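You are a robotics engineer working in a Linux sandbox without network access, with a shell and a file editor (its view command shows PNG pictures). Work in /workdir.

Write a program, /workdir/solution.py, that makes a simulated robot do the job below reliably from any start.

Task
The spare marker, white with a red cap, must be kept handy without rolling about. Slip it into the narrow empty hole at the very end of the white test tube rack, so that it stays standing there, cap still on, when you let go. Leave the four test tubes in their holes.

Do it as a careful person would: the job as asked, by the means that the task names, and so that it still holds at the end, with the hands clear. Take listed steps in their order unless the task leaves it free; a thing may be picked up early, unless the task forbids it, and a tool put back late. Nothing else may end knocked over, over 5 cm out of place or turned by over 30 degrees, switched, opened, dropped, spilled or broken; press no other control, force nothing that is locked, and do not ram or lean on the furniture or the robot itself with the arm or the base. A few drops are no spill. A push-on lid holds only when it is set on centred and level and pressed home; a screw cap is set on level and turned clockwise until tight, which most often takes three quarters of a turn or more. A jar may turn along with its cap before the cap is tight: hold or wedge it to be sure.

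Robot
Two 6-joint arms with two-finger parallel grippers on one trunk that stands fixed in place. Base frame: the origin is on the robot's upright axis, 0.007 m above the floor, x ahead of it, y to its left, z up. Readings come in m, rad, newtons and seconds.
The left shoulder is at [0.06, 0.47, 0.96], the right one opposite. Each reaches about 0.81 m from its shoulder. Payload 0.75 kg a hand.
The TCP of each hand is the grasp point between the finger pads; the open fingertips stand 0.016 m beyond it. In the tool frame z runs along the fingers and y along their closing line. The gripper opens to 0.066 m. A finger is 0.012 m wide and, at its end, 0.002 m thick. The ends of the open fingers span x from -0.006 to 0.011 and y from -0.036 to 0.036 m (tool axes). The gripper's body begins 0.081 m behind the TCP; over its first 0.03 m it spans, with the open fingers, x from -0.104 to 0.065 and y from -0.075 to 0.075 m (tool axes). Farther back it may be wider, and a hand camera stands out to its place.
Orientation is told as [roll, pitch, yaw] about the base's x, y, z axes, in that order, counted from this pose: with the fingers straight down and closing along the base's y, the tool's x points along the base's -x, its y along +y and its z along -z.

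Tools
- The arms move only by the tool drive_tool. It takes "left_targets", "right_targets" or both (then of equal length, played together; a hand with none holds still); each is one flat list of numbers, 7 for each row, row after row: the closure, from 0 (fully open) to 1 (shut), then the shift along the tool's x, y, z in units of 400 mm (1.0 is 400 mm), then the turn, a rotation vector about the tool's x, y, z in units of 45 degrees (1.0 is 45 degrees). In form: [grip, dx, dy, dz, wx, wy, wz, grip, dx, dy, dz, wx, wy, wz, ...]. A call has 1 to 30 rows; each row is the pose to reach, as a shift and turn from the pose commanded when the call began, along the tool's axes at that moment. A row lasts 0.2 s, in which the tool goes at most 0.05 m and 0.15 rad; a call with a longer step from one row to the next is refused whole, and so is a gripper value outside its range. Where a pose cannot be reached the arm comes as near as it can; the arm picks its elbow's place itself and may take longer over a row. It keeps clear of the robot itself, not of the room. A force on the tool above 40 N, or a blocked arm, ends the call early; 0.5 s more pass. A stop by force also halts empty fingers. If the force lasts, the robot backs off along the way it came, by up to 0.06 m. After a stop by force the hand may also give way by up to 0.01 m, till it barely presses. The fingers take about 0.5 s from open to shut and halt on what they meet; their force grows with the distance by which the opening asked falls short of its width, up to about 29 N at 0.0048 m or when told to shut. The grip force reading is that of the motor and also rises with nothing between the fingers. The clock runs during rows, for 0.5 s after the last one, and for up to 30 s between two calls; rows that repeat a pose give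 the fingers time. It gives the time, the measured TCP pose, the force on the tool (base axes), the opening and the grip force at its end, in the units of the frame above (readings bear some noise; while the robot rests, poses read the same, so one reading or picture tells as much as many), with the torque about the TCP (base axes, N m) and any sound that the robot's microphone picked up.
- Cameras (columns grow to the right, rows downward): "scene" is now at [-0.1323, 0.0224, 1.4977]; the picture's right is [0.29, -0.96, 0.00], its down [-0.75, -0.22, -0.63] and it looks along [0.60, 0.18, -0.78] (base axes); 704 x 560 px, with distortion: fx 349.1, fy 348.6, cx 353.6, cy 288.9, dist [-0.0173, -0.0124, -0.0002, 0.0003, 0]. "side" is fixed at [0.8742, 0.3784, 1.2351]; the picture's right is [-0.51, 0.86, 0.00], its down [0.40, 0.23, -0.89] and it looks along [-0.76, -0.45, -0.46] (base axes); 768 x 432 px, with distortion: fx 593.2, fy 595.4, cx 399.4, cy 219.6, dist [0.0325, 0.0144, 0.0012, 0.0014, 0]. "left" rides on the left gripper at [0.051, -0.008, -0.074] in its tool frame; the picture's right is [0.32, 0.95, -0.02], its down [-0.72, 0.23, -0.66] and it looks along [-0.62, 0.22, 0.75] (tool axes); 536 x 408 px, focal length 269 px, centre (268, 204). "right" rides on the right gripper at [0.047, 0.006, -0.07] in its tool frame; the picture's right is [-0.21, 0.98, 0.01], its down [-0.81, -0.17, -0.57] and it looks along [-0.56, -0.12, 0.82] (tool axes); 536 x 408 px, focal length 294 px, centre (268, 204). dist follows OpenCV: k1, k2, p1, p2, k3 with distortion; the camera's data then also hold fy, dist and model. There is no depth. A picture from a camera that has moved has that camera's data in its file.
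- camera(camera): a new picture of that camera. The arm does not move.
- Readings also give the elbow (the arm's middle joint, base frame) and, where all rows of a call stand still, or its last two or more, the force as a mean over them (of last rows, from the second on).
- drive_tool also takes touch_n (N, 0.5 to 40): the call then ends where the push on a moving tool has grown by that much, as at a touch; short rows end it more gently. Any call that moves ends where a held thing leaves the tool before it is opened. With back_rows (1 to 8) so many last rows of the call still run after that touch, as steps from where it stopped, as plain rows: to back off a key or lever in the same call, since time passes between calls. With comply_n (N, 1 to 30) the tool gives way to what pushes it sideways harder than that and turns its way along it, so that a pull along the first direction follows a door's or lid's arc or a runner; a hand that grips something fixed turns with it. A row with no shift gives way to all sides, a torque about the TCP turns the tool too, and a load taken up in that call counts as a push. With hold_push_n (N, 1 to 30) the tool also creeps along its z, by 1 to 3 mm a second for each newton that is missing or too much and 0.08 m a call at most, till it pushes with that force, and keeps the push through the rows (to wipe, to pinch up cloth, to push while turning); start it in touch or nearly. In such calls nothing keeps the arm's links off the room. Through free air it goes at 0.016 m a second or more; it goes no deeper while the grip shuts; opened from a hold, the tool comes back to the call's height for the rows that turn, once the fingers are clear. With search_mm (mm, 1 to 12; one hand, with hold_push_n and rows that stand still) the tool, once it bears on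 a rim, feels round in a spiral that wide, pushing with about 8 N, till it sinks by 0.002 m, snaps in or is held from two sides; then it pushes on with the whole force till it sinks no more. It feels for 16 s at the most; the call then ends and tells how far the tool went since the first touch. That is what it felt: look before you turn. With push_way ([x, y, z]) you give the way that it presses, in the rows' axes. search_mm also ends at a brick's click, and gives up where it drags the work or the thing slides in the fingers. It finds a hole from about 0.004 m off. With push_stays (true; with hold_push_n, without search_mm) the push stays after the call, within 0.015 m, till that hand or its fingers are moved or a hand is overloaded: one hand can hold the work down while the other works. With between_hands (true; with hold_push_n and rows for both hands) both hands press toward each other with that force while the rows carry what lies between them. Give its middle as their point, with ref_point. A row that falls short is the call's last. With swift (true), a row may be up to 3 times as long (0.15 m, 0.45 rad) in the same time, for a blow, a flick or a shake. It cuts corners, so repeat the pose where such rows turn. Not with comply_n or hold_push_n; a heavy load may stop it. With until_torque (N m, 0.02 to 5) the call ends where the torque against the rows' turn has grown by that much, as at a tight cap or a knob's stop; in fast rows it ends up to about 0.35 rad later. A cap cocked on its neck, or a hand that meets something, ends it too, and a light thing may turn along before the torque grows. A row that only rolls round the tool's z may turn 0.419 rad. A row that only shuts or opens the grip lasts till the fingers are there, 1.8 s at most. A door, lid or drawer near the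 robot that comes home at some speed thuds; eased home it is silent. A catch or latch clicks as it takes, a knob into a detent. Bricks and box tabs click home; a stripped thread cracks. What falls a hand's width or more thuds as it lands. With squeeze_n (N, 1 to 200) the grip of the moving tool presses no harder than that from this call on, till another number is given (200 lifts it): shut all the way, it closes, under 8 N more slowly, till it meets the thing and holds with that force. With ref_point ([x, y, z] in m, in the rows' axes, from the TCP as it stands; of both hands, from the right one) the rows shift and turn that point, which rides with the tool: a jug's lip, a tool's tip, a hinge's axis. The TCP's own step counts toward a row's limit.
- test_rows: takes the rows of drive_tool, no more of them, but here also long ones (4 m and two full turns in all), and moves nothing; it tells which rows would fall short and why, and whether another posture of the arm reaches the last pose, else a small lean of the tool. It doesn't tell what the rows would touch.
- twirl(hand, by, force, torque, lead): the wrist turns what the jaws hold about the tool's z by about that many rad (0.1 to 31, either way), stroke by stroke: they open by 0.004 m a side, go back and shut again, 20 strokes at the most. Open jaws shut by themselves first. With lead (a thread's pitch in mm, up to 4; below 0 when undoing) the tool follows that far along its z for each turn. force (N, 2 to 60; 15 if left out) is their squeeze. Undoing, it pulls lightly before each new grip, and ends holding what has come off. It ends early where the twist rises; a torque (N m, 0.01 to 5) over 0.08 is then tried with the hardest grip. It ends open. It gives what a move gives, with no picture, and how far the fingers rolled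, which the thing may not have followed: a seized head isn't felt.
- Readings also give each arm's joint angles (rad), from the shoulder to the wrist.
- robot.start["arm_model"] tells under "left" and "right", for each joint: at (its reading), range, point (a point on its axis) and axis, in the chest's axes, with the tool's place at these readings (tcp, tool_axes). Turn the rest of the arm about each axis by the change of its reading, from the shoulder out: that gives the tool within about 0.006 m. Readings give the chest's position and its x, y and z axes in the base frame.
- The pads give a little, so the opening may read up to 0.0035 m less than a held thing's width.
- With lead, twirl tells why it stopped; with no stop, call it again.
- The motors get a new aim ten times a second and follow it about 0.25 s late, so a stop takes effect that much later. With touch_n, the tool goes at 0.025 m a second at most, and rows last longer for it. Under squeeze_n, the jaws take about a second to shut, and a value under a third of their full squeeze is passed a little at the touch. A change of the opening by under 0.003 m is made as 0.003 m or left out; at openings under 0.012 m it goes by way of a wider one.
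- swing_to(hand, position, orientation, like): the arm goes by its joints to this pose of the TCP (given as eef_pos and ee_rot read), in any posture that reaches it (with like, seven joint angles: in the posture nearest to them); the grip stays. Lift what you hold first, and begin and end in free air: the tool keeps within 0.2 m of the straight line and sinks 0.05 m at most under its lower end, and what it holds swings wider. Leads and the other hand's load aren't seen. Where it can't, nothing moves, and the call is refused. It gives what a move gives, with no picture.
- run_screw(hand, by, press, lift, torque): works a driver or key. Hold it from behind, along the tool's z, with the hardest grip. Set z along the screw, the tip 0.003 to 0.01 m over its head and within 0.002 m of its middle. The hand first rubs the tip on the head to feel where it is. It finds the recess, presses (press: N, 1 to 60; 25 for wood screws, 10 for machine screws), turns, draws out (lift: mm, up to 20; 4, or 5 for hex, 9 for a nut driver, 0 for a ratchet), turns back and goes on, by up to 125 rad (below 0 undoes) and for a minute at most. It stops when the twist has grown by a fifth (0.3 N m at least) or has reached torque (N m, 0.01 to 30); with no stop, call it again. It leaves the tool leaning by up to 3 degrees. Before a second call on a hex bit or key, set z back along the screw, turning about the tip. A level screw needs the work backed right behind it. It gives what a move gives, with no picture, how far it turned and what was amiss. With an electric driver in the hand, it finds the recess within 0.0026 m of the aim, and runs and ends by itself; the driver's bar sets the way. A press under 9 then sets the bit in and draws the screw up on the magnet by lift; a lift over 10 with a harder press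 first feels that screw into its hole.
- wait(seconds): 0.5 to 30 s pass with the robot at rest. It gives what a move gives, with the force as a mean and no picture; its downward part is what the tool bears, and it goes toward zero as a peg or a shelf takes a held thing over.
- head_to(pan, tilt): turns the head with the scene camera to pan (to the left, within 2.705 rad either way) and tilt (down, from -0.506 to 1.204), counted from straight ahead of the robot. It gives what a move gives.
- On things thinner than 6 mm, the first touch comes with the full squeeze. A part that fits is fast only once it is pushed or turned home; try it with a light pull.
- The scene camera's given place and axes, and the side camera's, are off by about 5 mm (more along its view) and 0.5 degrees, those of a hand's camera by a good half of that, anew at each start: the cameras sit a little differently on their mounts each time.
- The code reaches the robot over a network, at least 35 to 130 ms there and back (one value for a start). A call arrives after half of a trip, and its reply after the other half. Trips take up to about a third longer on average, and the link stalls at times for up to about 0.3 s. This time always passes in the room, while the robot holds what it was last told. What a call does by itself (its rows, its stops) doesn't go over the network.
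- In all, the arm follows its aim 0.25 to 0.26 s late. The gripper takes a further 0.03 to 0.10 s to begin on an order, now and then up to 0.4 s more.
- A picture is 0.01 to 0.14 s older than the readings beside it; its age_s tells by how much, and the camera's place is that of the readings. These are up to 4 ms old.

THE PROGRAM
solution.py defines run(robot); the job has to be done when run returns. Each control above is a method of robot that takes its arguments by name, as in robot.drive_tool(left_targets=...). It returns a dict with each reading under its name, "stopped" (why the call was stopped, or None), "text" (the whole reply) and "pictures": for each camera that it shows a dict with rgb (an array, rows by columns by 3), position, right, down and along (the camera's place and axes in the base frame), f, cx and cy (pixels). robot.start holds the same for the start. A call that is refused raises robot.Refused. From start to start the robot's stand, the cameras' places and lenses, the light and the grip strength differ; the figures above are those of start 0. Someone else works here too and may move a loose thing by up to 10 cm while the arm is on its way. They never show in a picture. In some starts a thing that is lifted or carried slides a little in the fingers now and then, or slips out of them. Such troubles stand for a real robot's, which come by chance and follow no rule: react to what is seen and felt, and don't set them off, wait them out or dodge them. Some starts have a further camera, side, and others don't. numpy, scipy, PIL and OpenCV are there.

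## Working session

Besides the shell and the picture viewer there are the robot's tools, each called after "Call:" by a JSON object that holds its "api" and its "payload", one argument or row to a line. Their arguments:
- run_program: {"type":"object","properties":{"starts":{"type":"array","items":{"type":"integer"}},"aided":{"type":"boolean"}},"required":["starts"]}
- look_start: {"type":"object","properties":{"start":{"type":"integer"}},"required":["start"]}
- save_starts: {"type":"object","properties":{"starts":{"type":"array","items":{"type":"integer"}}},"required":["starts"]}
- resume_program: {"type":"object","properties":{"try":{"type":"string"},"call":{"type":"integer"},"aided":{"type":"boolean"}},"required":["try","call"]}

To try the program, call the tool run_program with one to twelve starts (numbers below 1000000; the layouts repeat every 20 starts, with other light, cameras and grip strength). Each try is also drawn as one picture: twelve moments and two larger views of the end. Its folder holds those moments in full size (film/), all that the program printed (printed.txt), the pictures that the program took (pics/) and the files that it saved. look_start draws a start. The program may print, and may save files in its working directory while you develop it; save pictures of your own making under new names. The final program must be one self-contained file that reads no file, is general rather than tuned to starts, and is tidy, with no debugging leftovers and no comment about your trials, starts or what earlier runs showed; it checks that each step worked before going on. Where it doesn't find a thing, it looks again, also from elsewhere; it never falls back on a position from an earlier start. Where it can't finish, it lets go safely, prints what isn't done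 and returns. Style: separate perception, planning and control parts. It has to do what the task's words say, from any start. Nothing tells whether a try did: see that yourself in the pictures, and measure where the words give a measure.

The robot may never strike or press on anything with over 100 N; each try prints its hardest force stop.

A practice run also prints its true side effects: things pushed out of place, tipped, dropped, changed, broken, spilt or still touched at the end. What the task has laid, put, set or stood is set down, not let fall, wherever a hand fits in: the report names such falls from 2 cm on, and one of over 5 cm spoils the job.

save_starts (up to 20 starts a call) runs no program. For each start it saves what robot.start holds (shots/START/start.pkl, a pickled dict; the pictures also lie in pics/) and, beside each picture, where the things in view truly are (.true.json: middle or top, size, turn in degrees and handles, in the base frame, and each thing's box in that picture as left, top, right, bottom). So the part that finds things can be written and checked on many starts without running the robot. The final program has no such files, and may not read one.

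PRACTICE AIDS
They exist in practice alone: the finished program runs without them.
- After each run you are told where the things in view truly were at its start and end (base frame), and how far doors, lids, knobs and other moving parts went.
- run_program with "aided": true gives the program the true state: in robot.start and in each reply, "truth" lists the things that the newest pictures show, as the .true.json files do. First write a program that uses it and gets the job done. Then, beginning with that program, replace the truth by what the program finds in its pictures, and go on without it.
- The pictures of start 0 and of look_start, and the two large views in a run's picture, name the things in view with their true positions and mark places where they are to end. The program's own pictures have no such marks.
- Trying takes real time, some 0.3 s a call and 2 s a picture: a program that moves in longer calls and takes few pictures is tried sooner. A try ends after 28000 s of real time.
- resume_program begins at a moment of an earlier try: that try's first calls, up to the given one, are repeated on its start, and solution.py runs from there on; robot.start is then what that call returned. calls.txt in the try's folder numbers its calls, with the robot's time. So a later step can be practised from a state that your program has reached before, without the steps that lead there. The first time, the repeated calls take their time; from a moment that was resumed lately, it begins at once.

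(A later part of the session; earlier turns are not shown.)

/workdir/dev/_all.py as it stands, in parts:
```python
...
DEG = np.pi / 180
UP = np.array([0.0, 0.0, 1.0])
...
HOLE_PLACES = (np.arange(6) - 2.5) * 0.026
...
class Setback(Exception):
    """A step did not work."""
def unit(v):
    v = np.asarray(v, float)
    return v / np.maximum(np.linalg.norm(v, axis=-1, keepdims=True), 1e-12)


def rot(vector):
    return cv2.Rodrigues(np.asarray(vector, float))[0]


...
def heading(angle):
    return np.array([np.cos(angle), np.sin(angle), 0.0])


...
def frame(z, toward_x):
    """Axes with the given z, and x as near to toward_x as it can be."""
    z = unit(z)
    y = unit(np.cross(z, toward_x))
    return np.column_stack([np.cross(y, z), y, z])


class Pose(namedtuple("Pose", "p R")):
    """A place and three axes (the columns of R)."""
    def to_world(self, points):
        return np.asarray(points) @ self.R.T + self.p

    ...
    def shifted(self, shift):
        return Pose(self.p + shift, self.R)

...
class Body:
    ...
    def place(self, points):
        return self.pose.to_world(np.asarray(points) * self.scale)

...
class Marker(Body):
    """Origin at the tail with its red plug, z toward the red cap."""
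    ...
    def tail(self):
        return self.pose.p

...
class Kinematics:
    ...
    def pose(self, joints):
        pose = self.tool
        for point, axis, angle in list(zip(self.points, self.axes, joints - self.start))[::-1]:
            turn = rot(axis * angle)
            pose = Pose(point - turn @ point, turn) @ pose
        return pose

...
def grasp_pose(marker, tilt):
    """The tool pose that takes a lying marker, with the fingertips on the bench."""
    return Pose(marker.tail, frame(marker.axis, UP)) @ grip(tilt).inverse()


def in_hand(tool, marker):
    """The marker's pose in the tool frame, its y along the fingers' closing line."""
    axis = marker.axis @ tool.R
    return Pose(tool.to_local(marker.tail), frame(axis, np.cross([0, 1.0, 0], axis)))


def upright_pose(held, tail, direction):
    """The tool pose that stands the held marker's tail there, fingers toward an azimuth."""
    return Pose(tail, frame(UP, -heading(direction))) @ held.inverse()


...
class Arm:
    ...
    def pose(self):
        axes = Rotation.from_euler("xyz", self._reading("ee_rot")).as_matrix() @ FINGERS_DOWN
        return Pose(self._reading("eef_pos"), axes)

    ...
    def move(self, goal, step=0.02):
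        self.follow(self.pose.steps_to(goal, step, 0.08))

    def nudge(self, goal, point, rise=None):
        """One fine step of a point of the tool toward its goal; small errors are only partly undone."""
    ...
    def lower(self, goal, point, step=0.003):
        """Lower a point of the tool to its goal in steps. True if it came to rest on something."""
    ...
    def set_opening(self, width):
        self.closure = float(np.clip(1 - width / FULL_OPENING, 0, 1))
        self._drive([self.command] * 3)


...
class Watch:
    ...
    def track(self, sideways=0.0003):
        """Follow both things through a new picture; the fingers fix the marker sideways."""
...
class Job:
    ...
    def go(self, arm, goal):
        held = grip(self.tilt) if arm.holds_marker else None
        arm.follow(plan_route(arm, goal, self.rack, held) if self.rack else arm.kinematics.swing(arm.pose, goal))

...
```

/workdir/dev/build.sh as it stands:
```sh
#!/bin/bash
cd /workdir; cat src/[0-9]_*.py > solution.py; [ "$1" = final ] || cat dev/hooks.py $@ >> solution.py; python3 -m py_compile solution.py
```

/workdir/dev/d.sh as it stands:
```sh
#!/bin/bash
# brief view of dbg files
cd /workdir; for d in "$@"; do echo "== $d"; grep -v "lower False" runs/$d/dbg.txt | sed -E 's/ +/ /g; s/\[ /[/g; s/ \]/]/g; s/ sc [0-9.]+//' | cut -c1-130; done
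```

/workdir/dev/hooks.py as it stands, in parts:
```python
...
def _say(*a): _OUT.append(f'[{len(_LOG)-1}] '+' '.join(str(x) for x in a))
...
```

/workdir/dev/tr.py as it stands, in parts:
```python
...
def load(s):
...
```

Call:
{"api": "run_program", "payload": {
  "starts": [18,110,112,114,115,116,117,119],
  "aided": true
}}

```text
start 18: the program ran to its end; ended at 109 s after 72 calls; force stops 0; side effects: none; picture: runs/010_start18/film.png
truly, at the start (base frame, m): marker middle [0.308, 0.015, 0.812], turned -87.0 degrees; sixth rack hole top [0.431, 0.167, 0.809], turned -69.0 degrees; test tube middle [0.385, 0.289, 0.884], turned -69.0 degrees; test tube middle [0.394, 0.264, 0.884], turned -69.0 degrees; test tube middle [0.403, 0.24, 0.884], turned -69.0 degrees; test tube middle [0.412, 0.216, 0.884], turned -69.0 degrees; marker cap middle [0.256, 0.012, 0.812], turned -87.0 degrees; test tube rack middle [0.408, 0.228, 0.842], turned -69.0 degrees; bottle cap middle [0.586, 0.491, 0.958], turned -113.0 degrees; conical flask middle [0.59, 0.023, 0.877], turned -19.0 degrees; lab beaker middle [0.634, 0.286, 0.852], turned -71.0 degrees; stirring rod middle [0.524, -0.247, 0.808], turned -80.0 degrees; conical flask middle [0.634, -0.089, 0.877], turned -87.0 degrees; sample bottle middle [0.586, 0.491, 0.884], turned -113.0 degrees; lab beaker middle [0.636, 0.399, 0.852], turned -25.0 degrees; bottle cap middle [0.544, 0.601, 0.958], turned -94.0 degrees
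truly, at the end (base frame, m): marker middle [0.432, 0.168, 0.871], turned 45.0 degrees; sixth rack hole top [0.431, 0.167, 0.809], turned -69.0 degrees; test tube middle [0.385, 0.288, 0.884], turned -69.0 degrees; test tube middle [0.394, 0.264, 0.884], turned -69.0 degrees; test tube middle [0.403, 0.24, 0.884], turned -69.0 degrees; test tube middle [0.412, 0.216, 0.884], turned -69.0 degrees; marker cap middle [0.432, 0.168, 0.924], turned 45.0 degrees; test tube rack middle [0.408, 0.228, 0.842], turned -69.0 degrees; bottle cap middle [0.586, 0.491, 0.958], turned -113.0 degrees; stirring rod middle [0.524, -0.247, 0.808], turned -80.0 degrees; bottle cap middle [0.544, 0.601, 0.958], turned -94.0 degrees; sample bottle middle [0.586, 0.491, 0.884], turned -113.0 degrees; lab beaker middle [0.634, 0.286, 0.852], turned -71.0 degrees; distiller power switch middle [0.649, -0.439, 0.898], turned to -0.0 degrees (shut 0.0, open 50.0); lab beaker middle [0.636, 0.399, 0.852], turned -25.0 degrees; dial middle [0.651, -0.304, 0.853], turned to 0.0 degrees (shut 0.0, open 355.0)
truly, parts that move: distiller power switch turns from 0 (shut) to 50 (open) degrees: -0 at the start, -0 to -0 on the way, -0 at the end; right glassware cupboard door turns from 0 (shut) to 108 (open) degrees: 0 at the start, 0 to 0 on the way, 0 at the end; left glassware cupboard door turns from 0 (shut) to 108 (open) degrees: 0 at the start, 0 to 0 on the way, 0 at the end; dial turns from 0 (shut) to 355 (open) degrees: 0 at the start, 0 to 0 on the way, 0 at the end
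The marker stands in the end hole of the rack.

start 110: the program ran to its end; ended at 113 s after 73 calls; force stops 0; side effects: none; picture: runs/010_start110/film.png
truly, at the start (base frame, m): marker middle [0.32, -0.09, 0.812], turned -91.0 degrees; sixth rack hole top [0.419, 0.055, 0.808], turned -111.0 degrees; test tube middle [0.437, 0.104, 0.884], turned -111.0 degrees; test tube middle [0.446, 0.128, 0.884], turned -111.0 degrees; test tube middle [0.455, 0.153, 0.884], turned -111.0 degrees; test tube middle [0.464, 0.177, 0.884], turned -111.0 degrees; test tube rack middle [0.441, 0.116, 0.842], turned -111.0 degrees; marker cap middle [0.268, -0.089, 0.812], turned -91.0 degrees; conical flask middle [0.579, 0.03, 0.877], turned -107.0 degrees; stirring rod middle [0.473, -0.288, 0.808], turned -65.0 degrees; lab beaker middle [0.631, 0.163, 0.852], turned -138.0 degrees; lab beaker middle [0.613, 0.266, 0.852], turned -25.0 degrees; conical flask middle [0.604, -0.23, 0.877], turned -92.0 degrees; sample bottle middle [0.635, 0.368, 0.883], turned -118.0 degrees; conical flask middle [0.709, -0.112, 0.877], turned -100.0 degrees
truly, at the end (base frame, m): marker middle [0.417, 0.057, 0.871], turned 108.0 degrees; sixth rack hole top [0.419, 0.055, 0.808], turned -111.0 degrees; test tube middle [0.464, 0.177, 0.884], turned -111.0 degrees; test tube middle [0.455, 0.153, 0.884], turned -111.0 degrees; test tube middle [0.446, 0.128, 0.884], turned -111.0 degrees; test tube middle [0.437, 0.104, 0.884], turned -111.0 degrees; stirring rod middle [0.473, -0.288, 0.808], turned -65.0 degrees; marker cap middle [0.417, 0.057, 0.923], turned 108.0 degrees; test tube rack middle [0.442, 0.116, 0.842], turned -111.0 degrees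; bottle cap middle [0.635, 0.368, 0.958], turned -118.0 degrees; conical flask middle [0.604, -0.23, 0.877], turned -92.0 degrees; sample bottle middle [0.601, 0.476, 0.883], turned -99.0 degrees; lab beaker middle [0.613, 0.266, 0.852], turned -25.0 degrees; sample bottle middle [0.635, 0.368, 0.883], turned -118.0 degrees; dial middle [0.637, -0.435, 0.852], turned to 0.0 degrees (shut 0.0, open 355.0); kitchen timer middle [0.637, -0.435, 0.822], turned -106.0 degrees
truly, parts that move: dial turns from 0 (shut) to 355 (open) degrees: 0 at the start, 0 to 0 on the way, 0 at the end; right glassware cupboard door turns from 0 (shut) to 108 (open) degrees: 0 at the start, 0 to 0 on the way, 0 at the end
The marker stands in the end hole of the rack.

start 112: the program ran to its end; ended at 121 s after 76 calls; force stops 0; side effects: none; picture: runs/010_start112/film.png
truly, at the start (base frame, m): marker middle [0.304, -0.044, 0.799], turned -89.0 degrees; sixth rack hole top [0.43, 0.084, 0.796], turned -90.0 degrees; test tube middle [0.429, 0.188, 0.871], turned -90.0 degrees; test tube middle [0.429, 0.162, 0.871], turned -90.0 degrees; test tube middle [0.429, 0.214, 0.871], turned -90.0 degrees; test tube middle [0.429, 0.136, 0.871], turned -90.0 degrees; test tube rack middle [0.429, 0.149, 0.829], turned -90.0 degrees; conical flask middle [0.542, 0.054, 0.864], turned -119.0 degrees; lab beaker middle [0.554, 0.306, 0.839], turned 17.0 degrees; marker cap middle [0.251, -0.045, 0.799], turned -89.0 degrees; lab beaker middle [0.618, 0.202, 0.839], turned -48.0 degrees; bottle cap middle [0.609, 0.432, 0.945], turned -128.0 degrees; sample bottle middle [0.609, 0.432, 0.871], turned -128.0 degrees; conical flask middle [0.655, -0.01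, 0.864], turned -46.0 degrees; stirring rod middle [0.48, -0.294, 0.795], turned -93.0 degrees; bottle cap middle [0.565, 0.532, 0.945], turned -97.0 degrees
truly, at the end (base frame, m): marker middle [0.433, 0.082, 0.858], turned 100.0 degrees; sixth rack hole top [0.431, 0.084, 0.796], turned -89.0 degrees; test tube middle [0.429, 0.214, 0.871], turned -89.0 degrees; test tube middle [0.429, 0.188, 0.871], turned -89.0 degrees; test tube middle [0.43, 0.162, 0.871], turned -89.0 degrees; test tube middle [0.43, 0.136, 0.871], turned -89.0 degrees; marker cap middle [0.433, 0.082, 0.91], turned 100.0 degrees; stirring rod middle [0.48, -0.294, 0.795], turned -93.0 degrees; test tube rack middle [0.43, 0.149, 0.829], turned -89.0 degrees; bottle cap middle [0.609, 0.432, 0.945], turned -128.0 degrees; lab beaker middle [0.554, 0.306, 0.839], turned 17.0 degrees; sample bottle middle [0.609, 0.432, 0.871], turned -128.0 degrees; sample bottle middle [0.565, 0.532, 0.871], turned -97.0 degrees; dial middle [0.633, -0.377, 0.839], turned to 0.0 degrees (shut 0.0, open 355.0); distiller power switch middle [0.625, -0.511, 0.885], turned to -0.0 degrees (shut 0.0, open 50.0); lab beaker middle [0.618, 0.202, 0.839], turned -48.0 degrees
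truly, parts that move: dial turns from 0 (shut) to 355 (open) degrees: 0 at the start, 0 to 0 on the way, 0 at the end; right glassware cupboard door turns from 0 (shut) to 108 (open) degrees: 0 at the start, 0 to 0 on the way, 0 at the end; distiller power switch turns from 0 (shut) to 50 (open) degrees: -0 at the start, -0 to -0 on the way, -0 at the end
The marker stands in the end hole of the rack.

start 114: the program ran to its end; ended at 109 s after 69 calls; force stops 0; side effects: none; picture: runs/010_start114/film.png
truly, at the start (base frame, m): marker middle [0.361, -0.062, 0.802], turned -90.0 degrees; sixth rack hole top [0.503, 0.072, 0.799], turned -75.0 degrees; marker cap middle [0.309, -0.062, 0.802], turned -90.0 degrees; test tube middle [0.47, 0.197, 0.874], turned -75.0 degrees; test tube middle [0.476, 0.172, 0.874], turned -75.0 degrees; test tube middle [0.483, 0.147, 0.874], turned -75.0 degrees; test tube middle [0.49, 0.122, 0.874], turned -75.0 degrees; test tube rack middle [0.486, 0.134, 0.832], turned -75.0 degrees; stirring rod middle [0.52, -0.302, 0.798], turned -79.0 degrees; conical flask middle [0.635, -0.196, 0.867], turned -114.0 degrees; lab beaker middle [0.68, 0.179, 0.842], turned -126.0 degrees; bottle cap middle [0.677, 0.403, 0.948], turned -32.0 degrees; conical flask middle [0.682, 0.05, 0.867], turned -114.0 degrees; conical flask middle [0.724, -0.104, 0.867], turned -125.0 degrees; sample bottle middle [0.677, 0.403, 0.874], turned -32.0 degrees; bottle cap middle [0.633, 0.508, 0.948], turned -98.0 degrees
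truly, at the end (base frame, m): marker middle [0.5, 0.074, 0.861], turned 95.0 degrees; sixth rack hole top [0.502, 0.072, 0.799], turned -75.0 degrees; test tube middle [0.469, 0.198, 0.874], turned -75.0 degrees; test tube middle [0.476, 0.173, 0.874], turned -75.0 degrees; test tube middle [0.483, 0.147, 0.874], turned -75.0 degrees; test tube middle [0.489, 0.122, 0.874], turned -75.0 degrees; stirring rod middle [0.52, -0.302, 0.798], turned -79.0 degrees; marker cap middle [0.5, 0.074, 0.913], turned 95.0 degrees; test tube rack middle [0.486, 0.135, 0.832], turned -75.0 degrees; bottle cap middle [0.677, 0.403, 0.948], turned -32.0 degrees; conical flask middle [0.635, -0.196, 0.867], turned -114.0 degrees; sample bottle middle [0.633, 0.508, 0.874], turned -98.0 degrees; sample bottle middle [0.677, 0.403, 0.874], turned -32.0 degrees
truly, parts that move: right glassware cupboard door turns from 0 (shut) to 108 (open) degrees: 0 at the start, 0 to 0 on the way, 0 at the end; left glassware cupboard door turns from 0 (shut) to 108 (open) degrees: 0 at the start, 0 to 0 on the way, 0 at the end; dial turns from 0 (shut) to 355 (open) degrees: 0 at the start, 0 to 0 on the way, 0 at the end
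The marker stands in the end hole of the rack.

start 115: the program ran to its end; ended at 109 s after 67 calls; force stops 0; side effects: none; picture: runs/010_start115/film.png
truly, at the start (base frame, m): marker middle [0.296, -0.091, 0.802], turned -92.0 degrees; sixth rack hole top [0.433, 0.051, 0.799], turned -82.0 degrees; test tube middle [0.426, 0.103, 0.874], turned -82.0 degrees; test tube middle [0.423, 0.129, 0.874], turned -82.0 degrees; test tube middle [0.419, 0.154, 0.874], turned -82.0 degrees; test tube middle [0.416, 0.18, 0.874], turned -82.0 degrees; test tube rack middle [0.424, 0.116, 0.832], turned -82.0 degrees; marker cap middle [0.244, -0.089, 0.802], turned -92.0 degrees; conical flask middle [0.544, 0.023, 0.867], turned -98.0 degrees; lab beaker middle [0.559, 0.125, 0.842], turned -51.0 degrees; conical flask middle [0.577, -0.188, 0.867], turned -69.0 degrees; stirring rod middle [0.51, -0.294, 0.798], turned -87.0 degrees; bottle cap middle [0.604, 0.361, 0.948], turned -126.0 degrees; lab beaker middle [0.614, 0.264, 0.842], turned 24.0 degrees; conical flask middle [0.667, -0.128, 0.867], turned -82.0 degrees
truly, at the end (base frame, m): marker middle [0.432, 0.053, 0.861], turned 110.0 degrees; sixth rack hole top [0.433, 0.051, 0.799], turned -82.0 degrees; test tube middle [0.416, 0.18, 0.874], turned -82.0 degrees; test tube middle [0.419, 0.154, 0.874], turned -82.0 degrees; test tube middle [0.423, 0.129, 0.874], turned -82.0 degrees; bottle cap middle [0.604, 0.361, 0.948], turned -126.0 degrees; test tube middle [0.426, 0.103, 0.874], turned -82.0 degrees; marker cap middle [0.432, 0.053, 0.913], turned 110.0 degrees; stirring rod middle [0.51, -0.294, 0.798], turned -87.0 degrees; test tube rack middle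 [0.424, 0.116, 0.832], turned -82.0 degrees; sample bottle middle [0.604, 0.361, 0.874], turned -126.0 degrees; sample bottle middle [0.588, 0.469, 0.874], turned -100.0 degrees; conical flask middle [0.577, -0.188, 0.867], turned -69.0 degrees; lab beaker middle [0.614, 0.264, 0.842], turned 24.0 degrees; dial middle [0.607, -0.442, 0.842], turned to 0.0 degrees (shut 0.0, open 355.0); lab beaker middle [0.559, 0.125, 0.842], turned -51.0 degrees
truly, parts that move: right glassware cupboard door turns from 0 (shut) to 108 (open) degrees: 0 at the start, 0 to 0 on the way, 0 at the end; dial turns from 0 (shut) to 355 (open) degrees: 0 at the start, 0 to 0 on the way, 0 at the end
The marker stands in the end hole of the rack.

start 116: the program ran to its end; ended at 114 s after 73 calls; force stops 0; side effects: none; picture: runs/010_start116/film.png
truly, at the start (base frame, m): marker middle [0.311, 0.009, 0.798], turned -86.0 degrees; sixth rack hole top [0.403, 0.149, 0.795], turned -100.0 degrees; test tube middle [0.425, 0.277, 0.87], turned -100.0 degrees; test tube middle [0.42, 0.252, 0.87], turned -100.0 degrees; test tube middle [0.416, 0.226, 0.87], turned -100.0 degrees; test tube middle [0.412, 0.2, 0.87], turned -100.0 degrees; marker cap middle [0.259, 0.005, 0.798], turned -85.0 degrees; test tube rack middle [0.414, 0.213, 0.829], turned -100.0 degrees; conical flask middle [0.538, 0.185, 0.864], turned -100.0 degrees; lab beaker middle [0.572, 0.368, 0.839], turned -15.0 degrees; lab beaker middle [0.631, 0.274, 0.839], turned -136.0 degrees; conical flask middle [0.61, -0.106, 0.864], turned -89.0 degrees; bottle cap middle [0.579, 0.506, 0.945], turned -100.0 degrees; conical flask middle [0.618, 0.006, 0.864], turned -33.0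 degrees; sample bottle middle [0.579, 0.506, 0.87], turned -100.0 degrees; stirring rod middle [0.547, -0.258, 0.795], turned -64.0 degrees
truly, at the end (base frame, m): marker middle [0.402, 0.15, 0.858], turned 104.0 degrees; sixth rack hole top [0.403, 0.149, 0.795], turned -100.0 degrees; test tube middle [0.425, 0.277, 0.87], turned -100.0 degrees; test tube middle [0.42, 0.252, 0.87], turned -100.0 degrees; test tube middle [0.416, 0.226, 0.87], turned -100.0 degrees; marker cap middle [0.402, 0.15, 0.91], turned 104.0 degrees; test tube middle [0.412, 0.2, 0.87], turned -100.0 degrees; test tube rack middle [0.414, 0.213, 0.829], turned -100.0 degrees; bottle cap middle [0.579, 0.506, 0.945], turned -100.0 degrees; conical flask middle [0.538, 0.185, 0.864], turned -100.0 degrees; lab beaker middle [0.572, 0.368, 0.839], turned -15.0 degrees; stirring rod middle [0.547, -0.258, 0.795], turned -64.0 degrees; sample bottle middle [0.579, 0.506, 0.87], turned -100.0 degrees; lab beaker middle [0.631, 0.274, 0.839], turned -136.0 degrees; distiller power switch middle [0.661, -0.437, 0.884], turned to -0.0 degrees (shut 0.0, open 50.0); dial middle [0.661, -0.302, 0.839], turned to 0.0 degrees (shut 0.0, open 355.0)
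truly, parts that move: distiller power switch turns from 0 (shut) to 50 (open) degrees: -0 at the start, -0 to -0 on the way, -0 at the end; dial turns from 0 (shut) to 355 (open) degrees: 0 at the start, 0 to 0 on the way, 0 at the end; right glassware cupboard door turns from 0 (shut) to 108 (open) degrees: 0 at the start, 0 to 0 on the way, 0 at the end
The marker stands in the end hole of the rack.

start 117: the program ran to its end; ended at 110 s after 73 calls; force stops 0; side effects: none; picture: runs/010_start117/film.png
truly, at the start (base frame, m): marker middle [0.33, -0.032, 0.814], turned -84.0 degrees; sixth rack hole top [0.432, 0.13, 0.811], turned -89.0 degrees; test tube middle [0.429, 0.234, 0.886], turned -89.0 degrees; test tube middle [0.429, 0.26, 0.886], turned -89.0 degrees; test tube middle [0.43, 0.208, 0.886], turned -89.0 degrees; test tube middle [0.431, 0.182, 0.886], turned -89.0 degrees; marker cap middle [0.278, -0.038, 0.814], turned -84.0 degrees; test tube rack middle [0.431, 0.195, 0.845], turned -89.0 degrees; lab beaker middle [0.538, 0.258, 0.855], turned -88.0 degrees; stirring rod middle [0.51, -0.219, 0.811], turned -96.0 degrees; conical flask middle [0.621, -0.114, 0.88], turned -125.0 degrees; conical flask middle [0.569, 0.102, 0.88], turned -57.0 degrees; bottle cap middle [0.569, 0.475, 0.961], turned -109.0 degrees; sample bottle middle [0.569, 0.475, 0.886], turned -109.0 degrees; bottle cap middle [0.536, 0.566, 0.961], turned -91.0 degrees; lab beaker middle [0.668, 0.319, 0.855], turned 1.0 degrees
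truly, at the end (base frame, m): marker middle [0.435, 0.13, 0.874], turned 98.0 degrees; sixth rack hole top [0.432, 0.13, 0.811], turned -89.0 degrees; test tube middle [0.429, 0.26, 0.886], turned -89.0 degrees; test tube middle [0.43, 0.233, 0.886], turned -89.0 degrees; test tube middle [0.43, 0.208, 0.886], turned -89.0 degrees; test tube middle [0.431, 0.182, 0.886], turned -89.0 degrees; marker cap middle [0.435, 0.13, 0.926], turned 98.0 degrees; test tube rack middle [0.43, 0.195, 0.845], turned -89.0 degrees; bottle cap middle [0.569, 0.475, 0.961], turned -109.0 degrees; lab beaker middle [0.538, 0.258, 0.855], turned -88.0 degrees; bottle cap middle [0.536, 0.566, 0.961], turned -91.0 degrees; stirring rod middle [0.51, -0.219, 0.811], turned -96.0 degrees; sample bottle middle [0.569, 0.475, 0.886], turned -109.0 degrees; sample bottle middle [0.536, 0.566, 0.886], turned -91.0 degrees; conical flask middle [0.569, 0.102, 0.88], turned -57.0 degrees; bottle cap middle [0.555, 0.668, 0.961], turned -73.0 degrees
truly, parts that move: right glassware cupboard door turns from 0 (shut) to 108 (open) degrees: 0 at the start, 0 to 0 on the way, 0 at the end
The marker stands in the end hole of the rack.

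start 119: the program ran to its end; ended at 111 s after 72 calls; force stops 0; side effects: none; picture: runs/010_start119/film.png
truly, at the start (base frame, m): marker middle [0.323, -0.024, 0.809], turned -84.0 degrees; sixth rack hole top [0.432, 0.135, 0.805], turned -71.0 degrees; test tube middle [0.408, 0.209, 0.881], turned -71.0 degrees; test tube middle [0.399, 0.234, 0.881], turned -71.0 degrees; test tube middle [0.416, 0.184, 0.881], turned -71.0 degrees; test tube middle [0.391, 0.258, 0.881], turned -71.0 degrees; test tube rack middle [0.412, 0.197, 0.839], turned -71.0 degrees; lab beaker middle [0.539, 0.221, 0.849], turned -125.0 degrees; marker cap middle [0.271, -0.029, 0.809], turned -84.0 degrees; conical flask middle [0.566, 0.079, 0.874], turned -138.0 degrees; lab beaker middle [0.564, 0.34, 0.849], turned 18.0 degrees; bottle cap middle [0.567, 0.464, 0.955], turned -28.0 degrees; sample bottle middle [0.567, 0.464, 0.88], turned -28.0 degrees; stirring rod middle [0.545, -0.156, 0.805], turned -59.0 degrees; conical flask middle [0.62, -0.11, 0.874], turned -93.0 degrees; bottle cap middle [0.535, 0.572, 0.955], turned -92.0 degrees
truly, at the end (base frame, m): marker middle [0.434, 0.133, 0.868], turned 40.0 degrees; sixth rack hole top [0.433, 0.135, 0.805], turned -71.0 degrees; test tube middle [0.391, 0.258, 0.881], turned -71.0 degrees; test tube middle [0.4, 0.234, 0.881], turned -71.0 degrees; test tube middle [0.408, 0.209, 0.881], turned -71.0 degrees; test tube middle [0.416, 0.184, 0.881], turned -71.0 degrees; marker cap middle [0.434, 0.133, 0.92], turned 40.0 degrees; test tube rack middle [0.412, 0.197, 0.839], turned -71.0 degrees; bottle cap middle [0.567, 0.464, 0.955], turned -28.0 degrees; lab beaker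 middle [0.539, 0.221, 0.849], turned -125.0 degrees; lab beaker middle [0.564, 0.34, 0.849], turned 18.0 degrees; bottle cap middle [0.535, 0.572, 0.955], turned -92.0 degrees; sample bottle middle [0.567, 0.464, 0.88], turned -28.0 degrees; sample bottle middle [0.535, 0.572, 0.88], turned -92.0 degrees; stirring rod middle [0.545, -0.156, 0.805], turned -59.0 degrees; conical flask middle [0.566, 0.079, 0.874], turned -138.0 degrees
truly, parts that move: right glassware cupboard door turns from 0 (shut) to 108 (open) degrees: 0 at the start, 0 to 0 on the way, 0 at the end; left glassware cupboard door turns from 0 (shut) to 108 (open) degrees: 0 at the start, 0 to 0 on the way, 0 at the end; dial turns from 0 (shut) to 355 (open) degrees: 0 at the start, 0 to 0 on the way, 0 at the end
The marker stands in the end hole of the rack.
```

```bash
cd /workdir && sed -i '/^P=dict/,$d' dev/t3.py && cat > dev/sum.py <<'E'
import sys,re,pickle,glob,numpy as np
def nums(s): return [float(x) for x in re.findall(r'-?\d+\.?\d*',s)]
for pat in sys.argv[1:]:
  for d in sorted(glob.glob(f'/workdir/runs/{pat}*')):
    t=open(d+'/dbg.txt').read().split('\n'); L=pickle.load(open(d+'/log.pkl','rb'))
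    cl=np.array([nums(l.split(' cl ')[1])[:2] for l in t if ' sc ' in l] or [[0,0]])
    err=np.array([nums(l.split('ERR')[1])[:3] for i,l in enumerate(t) if 'ERR' in l and 'acquire' not in l and nums(l)[3]<15] or [[0,0,0]])
    ins=[nums(l)[1] for l in t if 'inspect' in l]; st=[nums(l)[-1] for l in t if 'inspect' in l and len(nums(l))>9]
    hold=[' '.join(l.split()[2:]).replace(' cl','') for l in t if 'holder' in l]
    F=max(np.linalg.norm(o[a+'_wrist_force']) for n,k,o in L for a in('left','right') if a+'_targets' in k)
    ang=[int(nums(l.split('ang')[1])[0]) for l in t if 'inhand' in l]
    print(d.split('/')[-1],hold,'cl',cl.min(0),'err',np.abs(err).max(0),'insp',min(ins or [0]),st,'F %.0f'%F,'jam',sum('JAM' in l for l in t),'ang',ang,[l[:60] for l in t if 'SETBACK' in l], [l for n,k,o in L[1:] for l in o['text'].split('\n') if l.startswith('heard')])
E
python3 dev/sum.py 010
```

```text
010_start110 ['right 25 0.82'] cl [0.7  0.82] err [0.7 1.9 0.8] insp 0.67 [0.93] F 21 jam 0 ang [24, 24, 24] [] []
010_start112 ['right 25 0.78'] cl [0.67 0.75] err [1.  2.8 1.9] insp 0.71 [0.94] F 21 jam 1 ang [29, 29, 28, 28, 29] [] []
010_start114 ['right 25 0.82'] cl [0.66 0.84] err [2.6 2.9 1.4] insp 0.65 [0.99] F 23 jam 0 ang [22, 23, 23, 22] [] []
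010_start115 ['right 25 0.81'] cl [0.7  0.79] err [1.1 1.3 1.6] insp 0.65 [0.97] F 22 jam 0 ang [23, 23, 24] [] []
010_start116 ['right 25 0.79'] cl [0.69 0.72] err [0.7 1.6 1.1] insp 0.7 [0.91] F 28 jam 0 ang [24, 25] [] []
010_start117 ['right 25 0.81'] cl [0.69 0.74] err [1.  1.5 1.7] insp 0.7 [0.9] F 27 jam 0 ang [26, 27] [] []
010_start119 ['left 25 0.81'] cl [0.61 0.82] err [2.2 1.9 2.1] insp 0.72 [0.88] F 25 jam 0 ang [26, 25, 26, 25] [] []
010_start18 ['left 25 0.83'] cl [0.61 0.78] err [2.  0.7 1. ] insp 0.66 [0.99] F 27 jam 0 ang [30, 21, 21, 22, 22] [] []
```

View /workdir/runs/010_start119/film.png

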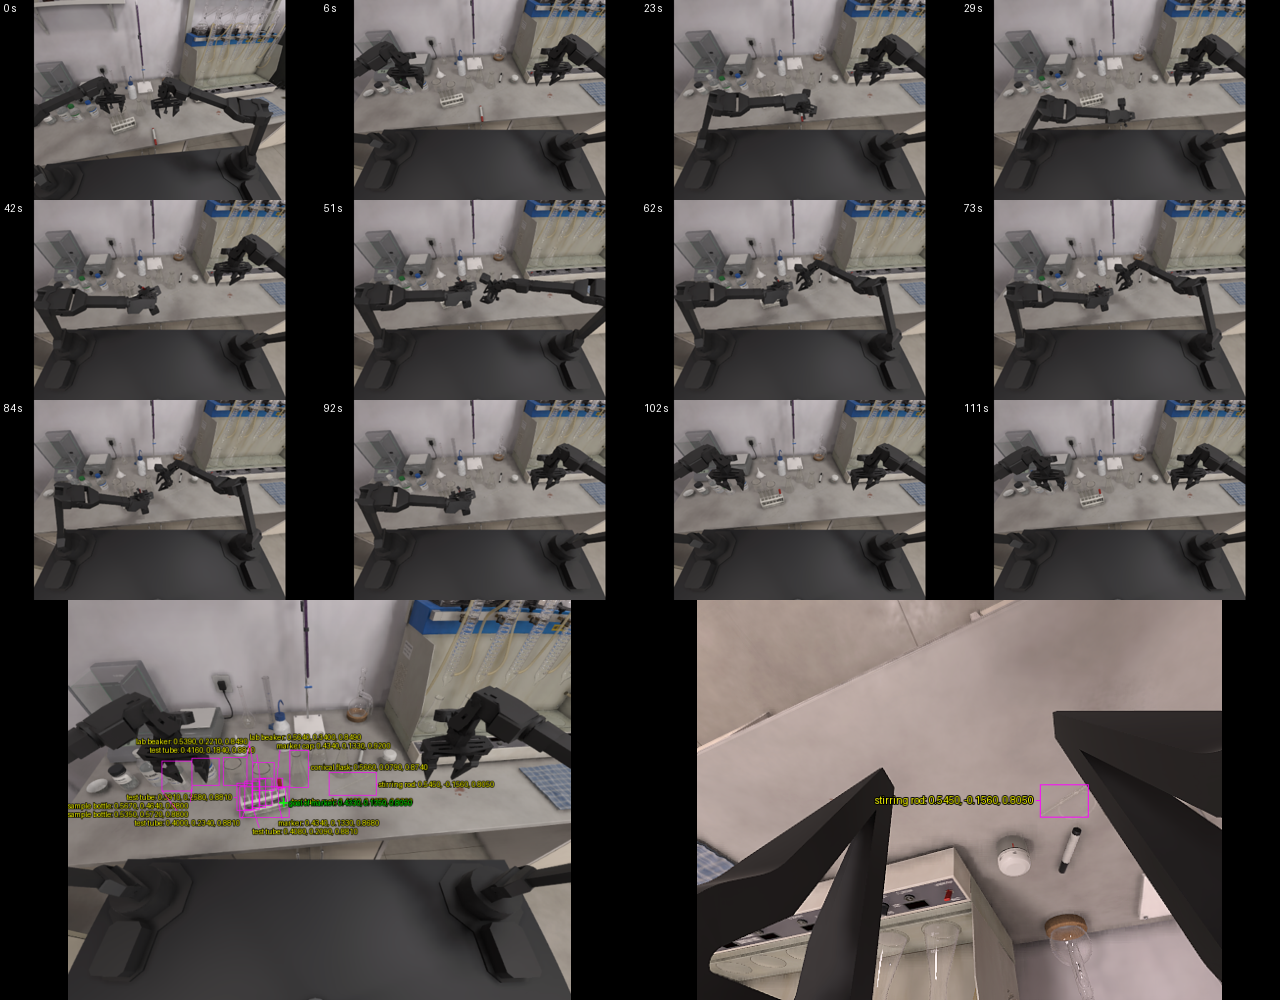

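```bash
cd /workdir && dev/d.sh 010_start112 | sed -n '6,30p'; dev/d.sh 010_start18 | sed -n '4,12p'; cat > dev/faults.py <<'E'

# fault injection, chosen by the order of tries in the run
def _mode(robot):
    T={t['name']:t for t in robot.start['truth']}
    h=T['sixth rack hole']['top']
    return MODES[min(MODES,key=lambda k:np.hypot(*(np.array(HOLES[k])-h[:2])))]
HOLES={0:(.491,.123),1:(.48,.139),2:(.428,.097),3:(.483,.113),4:(.485,.152),5:(.477,-.014),6:(.422,.025),7:(.446,.122),8:(.466,.019),9:(.422,.123),10:(.419,.055),11:(.436,.13),12:(.43,.084),13:(.438,.141),14:(.503,.072),15:(.433,.051),16:(.403,.149),17:(.432,.13),18:(.431,.167),19:(.432,.135)}
def _once(cls,name,fn):
    old=getattr(cls,name)
    def new(self,*a,**k):
        setattr(cls,name,old); _say('INJECT',name); return fn(self,old,*a,**k)
    setattr(cls,name,new)
def _drop(arm): arm.set_opening(0.03); arm.set_opening(0.0)
_run2=run
def run(robot):
    mode=_mode(robot); print('mode',mode)
    if mode=='putdown':
        def f(j,old,w,d,depth):
            old(j,w,d,depth); raise Setback('injected')
        _once(Job,'thread',f)
    if mode=='fifth':
        def f(j,old,w,d,depth):
            for h in(0.02,0.01,0.008,0.008): j.holder.nudge(upright_pose(w.held,w.rack.place([HOLE_PLACES[-2],0,h]),d),w.held.p)
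            j.holder.lower(upright_pose(w.held,w.rack.place([HOLE_PLACES[-2],0,-.075]),d),w.held.p)
            j.holder.set_opening(0.04); j.holder.move(j.holder.pose.shifted(UP*.06)); j.holder.set_opening(0); raise Setback('injected')
        _once(Job,'thread',f)
    if mode=='drop_wait':
        def f(w,old): _drop(w.holder); return old(w)
        _once(Watch,'acquire',f)
    if mode=='drop_stage':
        def f(j,old): _drop(j.holder); raise Setback('injected')
        _once(Job,'check_rack_unmoved',f)
    if mode=='drop_hover':
        def f(j,old,w,d,depth): _drop(j.holder); raise Setback('injected')
        _once(Job,'thread',f)
    if mode[0]=='lay':
        def f(j,old):
            m=Marker(Pose(np.array([mode[1],mode[2],j.home.tail[2]])+heading(mode[3]*DEG)*.067,frame(-heading(mode[3]*DEG),UP)))
            g=grasp_pose(m,j.tilt); j.go(j.holder,g.shifted(UP*.04)); j.holder.lower(g.shifted(-UP*.04),np.zeros(3)); j.holder.set_opening(.04); raise Setback('injected')
        _once(Job,'insert',f)
    if mode[0]=='pivot':
        def f(j,old):
            a=j.holder; P=a.pose; c=P.to_world([0.005,0,0.016]); R=rot(-P.R[:,1]*mode[1]*DEG)
            g=Pose(c-R@c,R)@P; a.move(g.shifted(UP*.01)); a.lower(g.shifted(-UP*.01),np.zeros(3)); return old(j)
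        _once(Job,'shut',f)
    if mode[0]=='depth':
        def f(j,old,w,d,depth):
            w.track(); m=w.marker; s=unit(m.tail-w.eye); w.held=in_hand(j.holder.pose,Marker(m.pose.shifted(s*mode[1]))); w.scale*=1+mode[1]/np.linalg.norm(m.tail-w.eye); return old(j,w,d,depth)
        _once(Job,'thread',f)
    _run2(robot)
E
echo "MODES={2:'putdown',6:'fifth',8:'drop_wait',13:'drop_stage',10:('pivot',18),15:('depth',0.005)}" > dev/modes.py; dev/build.sh dev/modes.py dev/faults.py
```

```text
[22] inhand cap [11. 10.9 -1.4] ang 29 d 52.4 f 32.8 t 45.3
[23] inhand cap [14.2 12.8 0.2] ang 28 d 52.2 f 33.4 t 46.9
[27] acquire [56.1 4.5 52.6] [4.2 2.7] cl 0.75 0.97 ERR [0.8 -1.2 1.9] [-0.1 0.5]
[28] inhand cap [9.2 11.6 0.9] ang 28 d 52.0 f 32.9 t 63.6
[29] track [2.3 -1.3 12.9] [-0.4 1.2] cl 0.67 0.96 ERR [0.8 1.1 1.4] [1.8 0.2]
[31] triangulate [2.2 -1.4 13.2] [-1.3 0.7] cl 0.77 0.96 ERR [-0.2 0.3 1.6] [1. -0.4]
[34] track [-0.8 0.6 8.4] [-0.6 0.1] cl 0.77 0.97 ERR [-0.4 -0.3 1.9] [0.5 1.2]
[38] track [0.8 0.4 -8.] [-0.3 0.2] cl 0.75 0.94 ERR [0.4 -0.4 1.5] [-0.3 0.2]
[41] inhand cap [11.1 14.3 0.9] ang 29 d 53.0 f 33.4 t 76.8
[45] track [0.1 -0.3 -40.] [-0.3 0.] cl 0.76 0.92 ERR [-0.2 -1.2 1.5] [-0.3 0.]
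[50] lower True [0.1 2.3 9.4] [2.3 6. 4.7]
[51] track [-2.2 -0.6 -47.6] [0.6 -0.2] cl 0.75 0.79 ERR [-0.6 -2.8 1.9] [0.6 -0.2]
[51] JAM (-0.0488,)
[58] track [-1.4 0.4 -45.2] [-0.2 0.1] cl 0.75 0.90 ERR [-0.5 -0.5 1.3] [0.9 0.1]
[61] track [1.2 1.3 -61.2] [-0.2 0.3] cl 0.76 0.75 ERR [-1. -0.4 1.3] [0.9 0.3]
[65] lower True [0.2 -1. 4.7] [-4.8 -5. 7.1]
[66] track [0.9 0.2 -69.9] [-0.2 0.4] cl 0.77 0.77 ERR [-0.3 -1.3 1.6] [-0.2 0.4]
[76] inspect cl 0.71 [0.2 0.7 0.7 0.7 0.1 0.1] [65.2 0.4 -71.] 0.94
[20] lower True [0.2 -0.3 15.9] [-2.9 13.7 8.6]
[21] inhand cap [11.4 4.7 10.7] ang 30 d 53.0 f 30.9 t 34.5
[23] inhand cap [-5. -10.6 16.1] ang 21 d 52.4 f 31.5 t 42.5
[26] inhand cap [-7.6 -10.8 16.] ang 21 d 52.2 f 30.8 t 48.6
[28] acquire [1.8 -36.9 26.3] [0.8 4.9] cl 0.69 0.88 ERR [0.1 0.5 1.6] [-1.8 1.2]
[30] track [-3.1 -1.6 21.1] [0.7 0.2] cl 0.69 0.88 ERR [-0.3 1. 1.5] [-1.3 1.]
[32] triangulate [-4.1 -0.7 20.7] [1.3 -0.5] cl 0.64 0.92 ERR [-0.7 1.1 1.2] [-0.8 0.3]
[35] track [-0.7 0.7 9.1] [0.4 -0.3] cl 0.64 0.93 ERR [-1.2 0.7 0.6] [-0.2 1.1]
[38] inhand cap [-6.6 -13.4 15.8] ang 22 d 53.0 f 30.9 t 65.9
```

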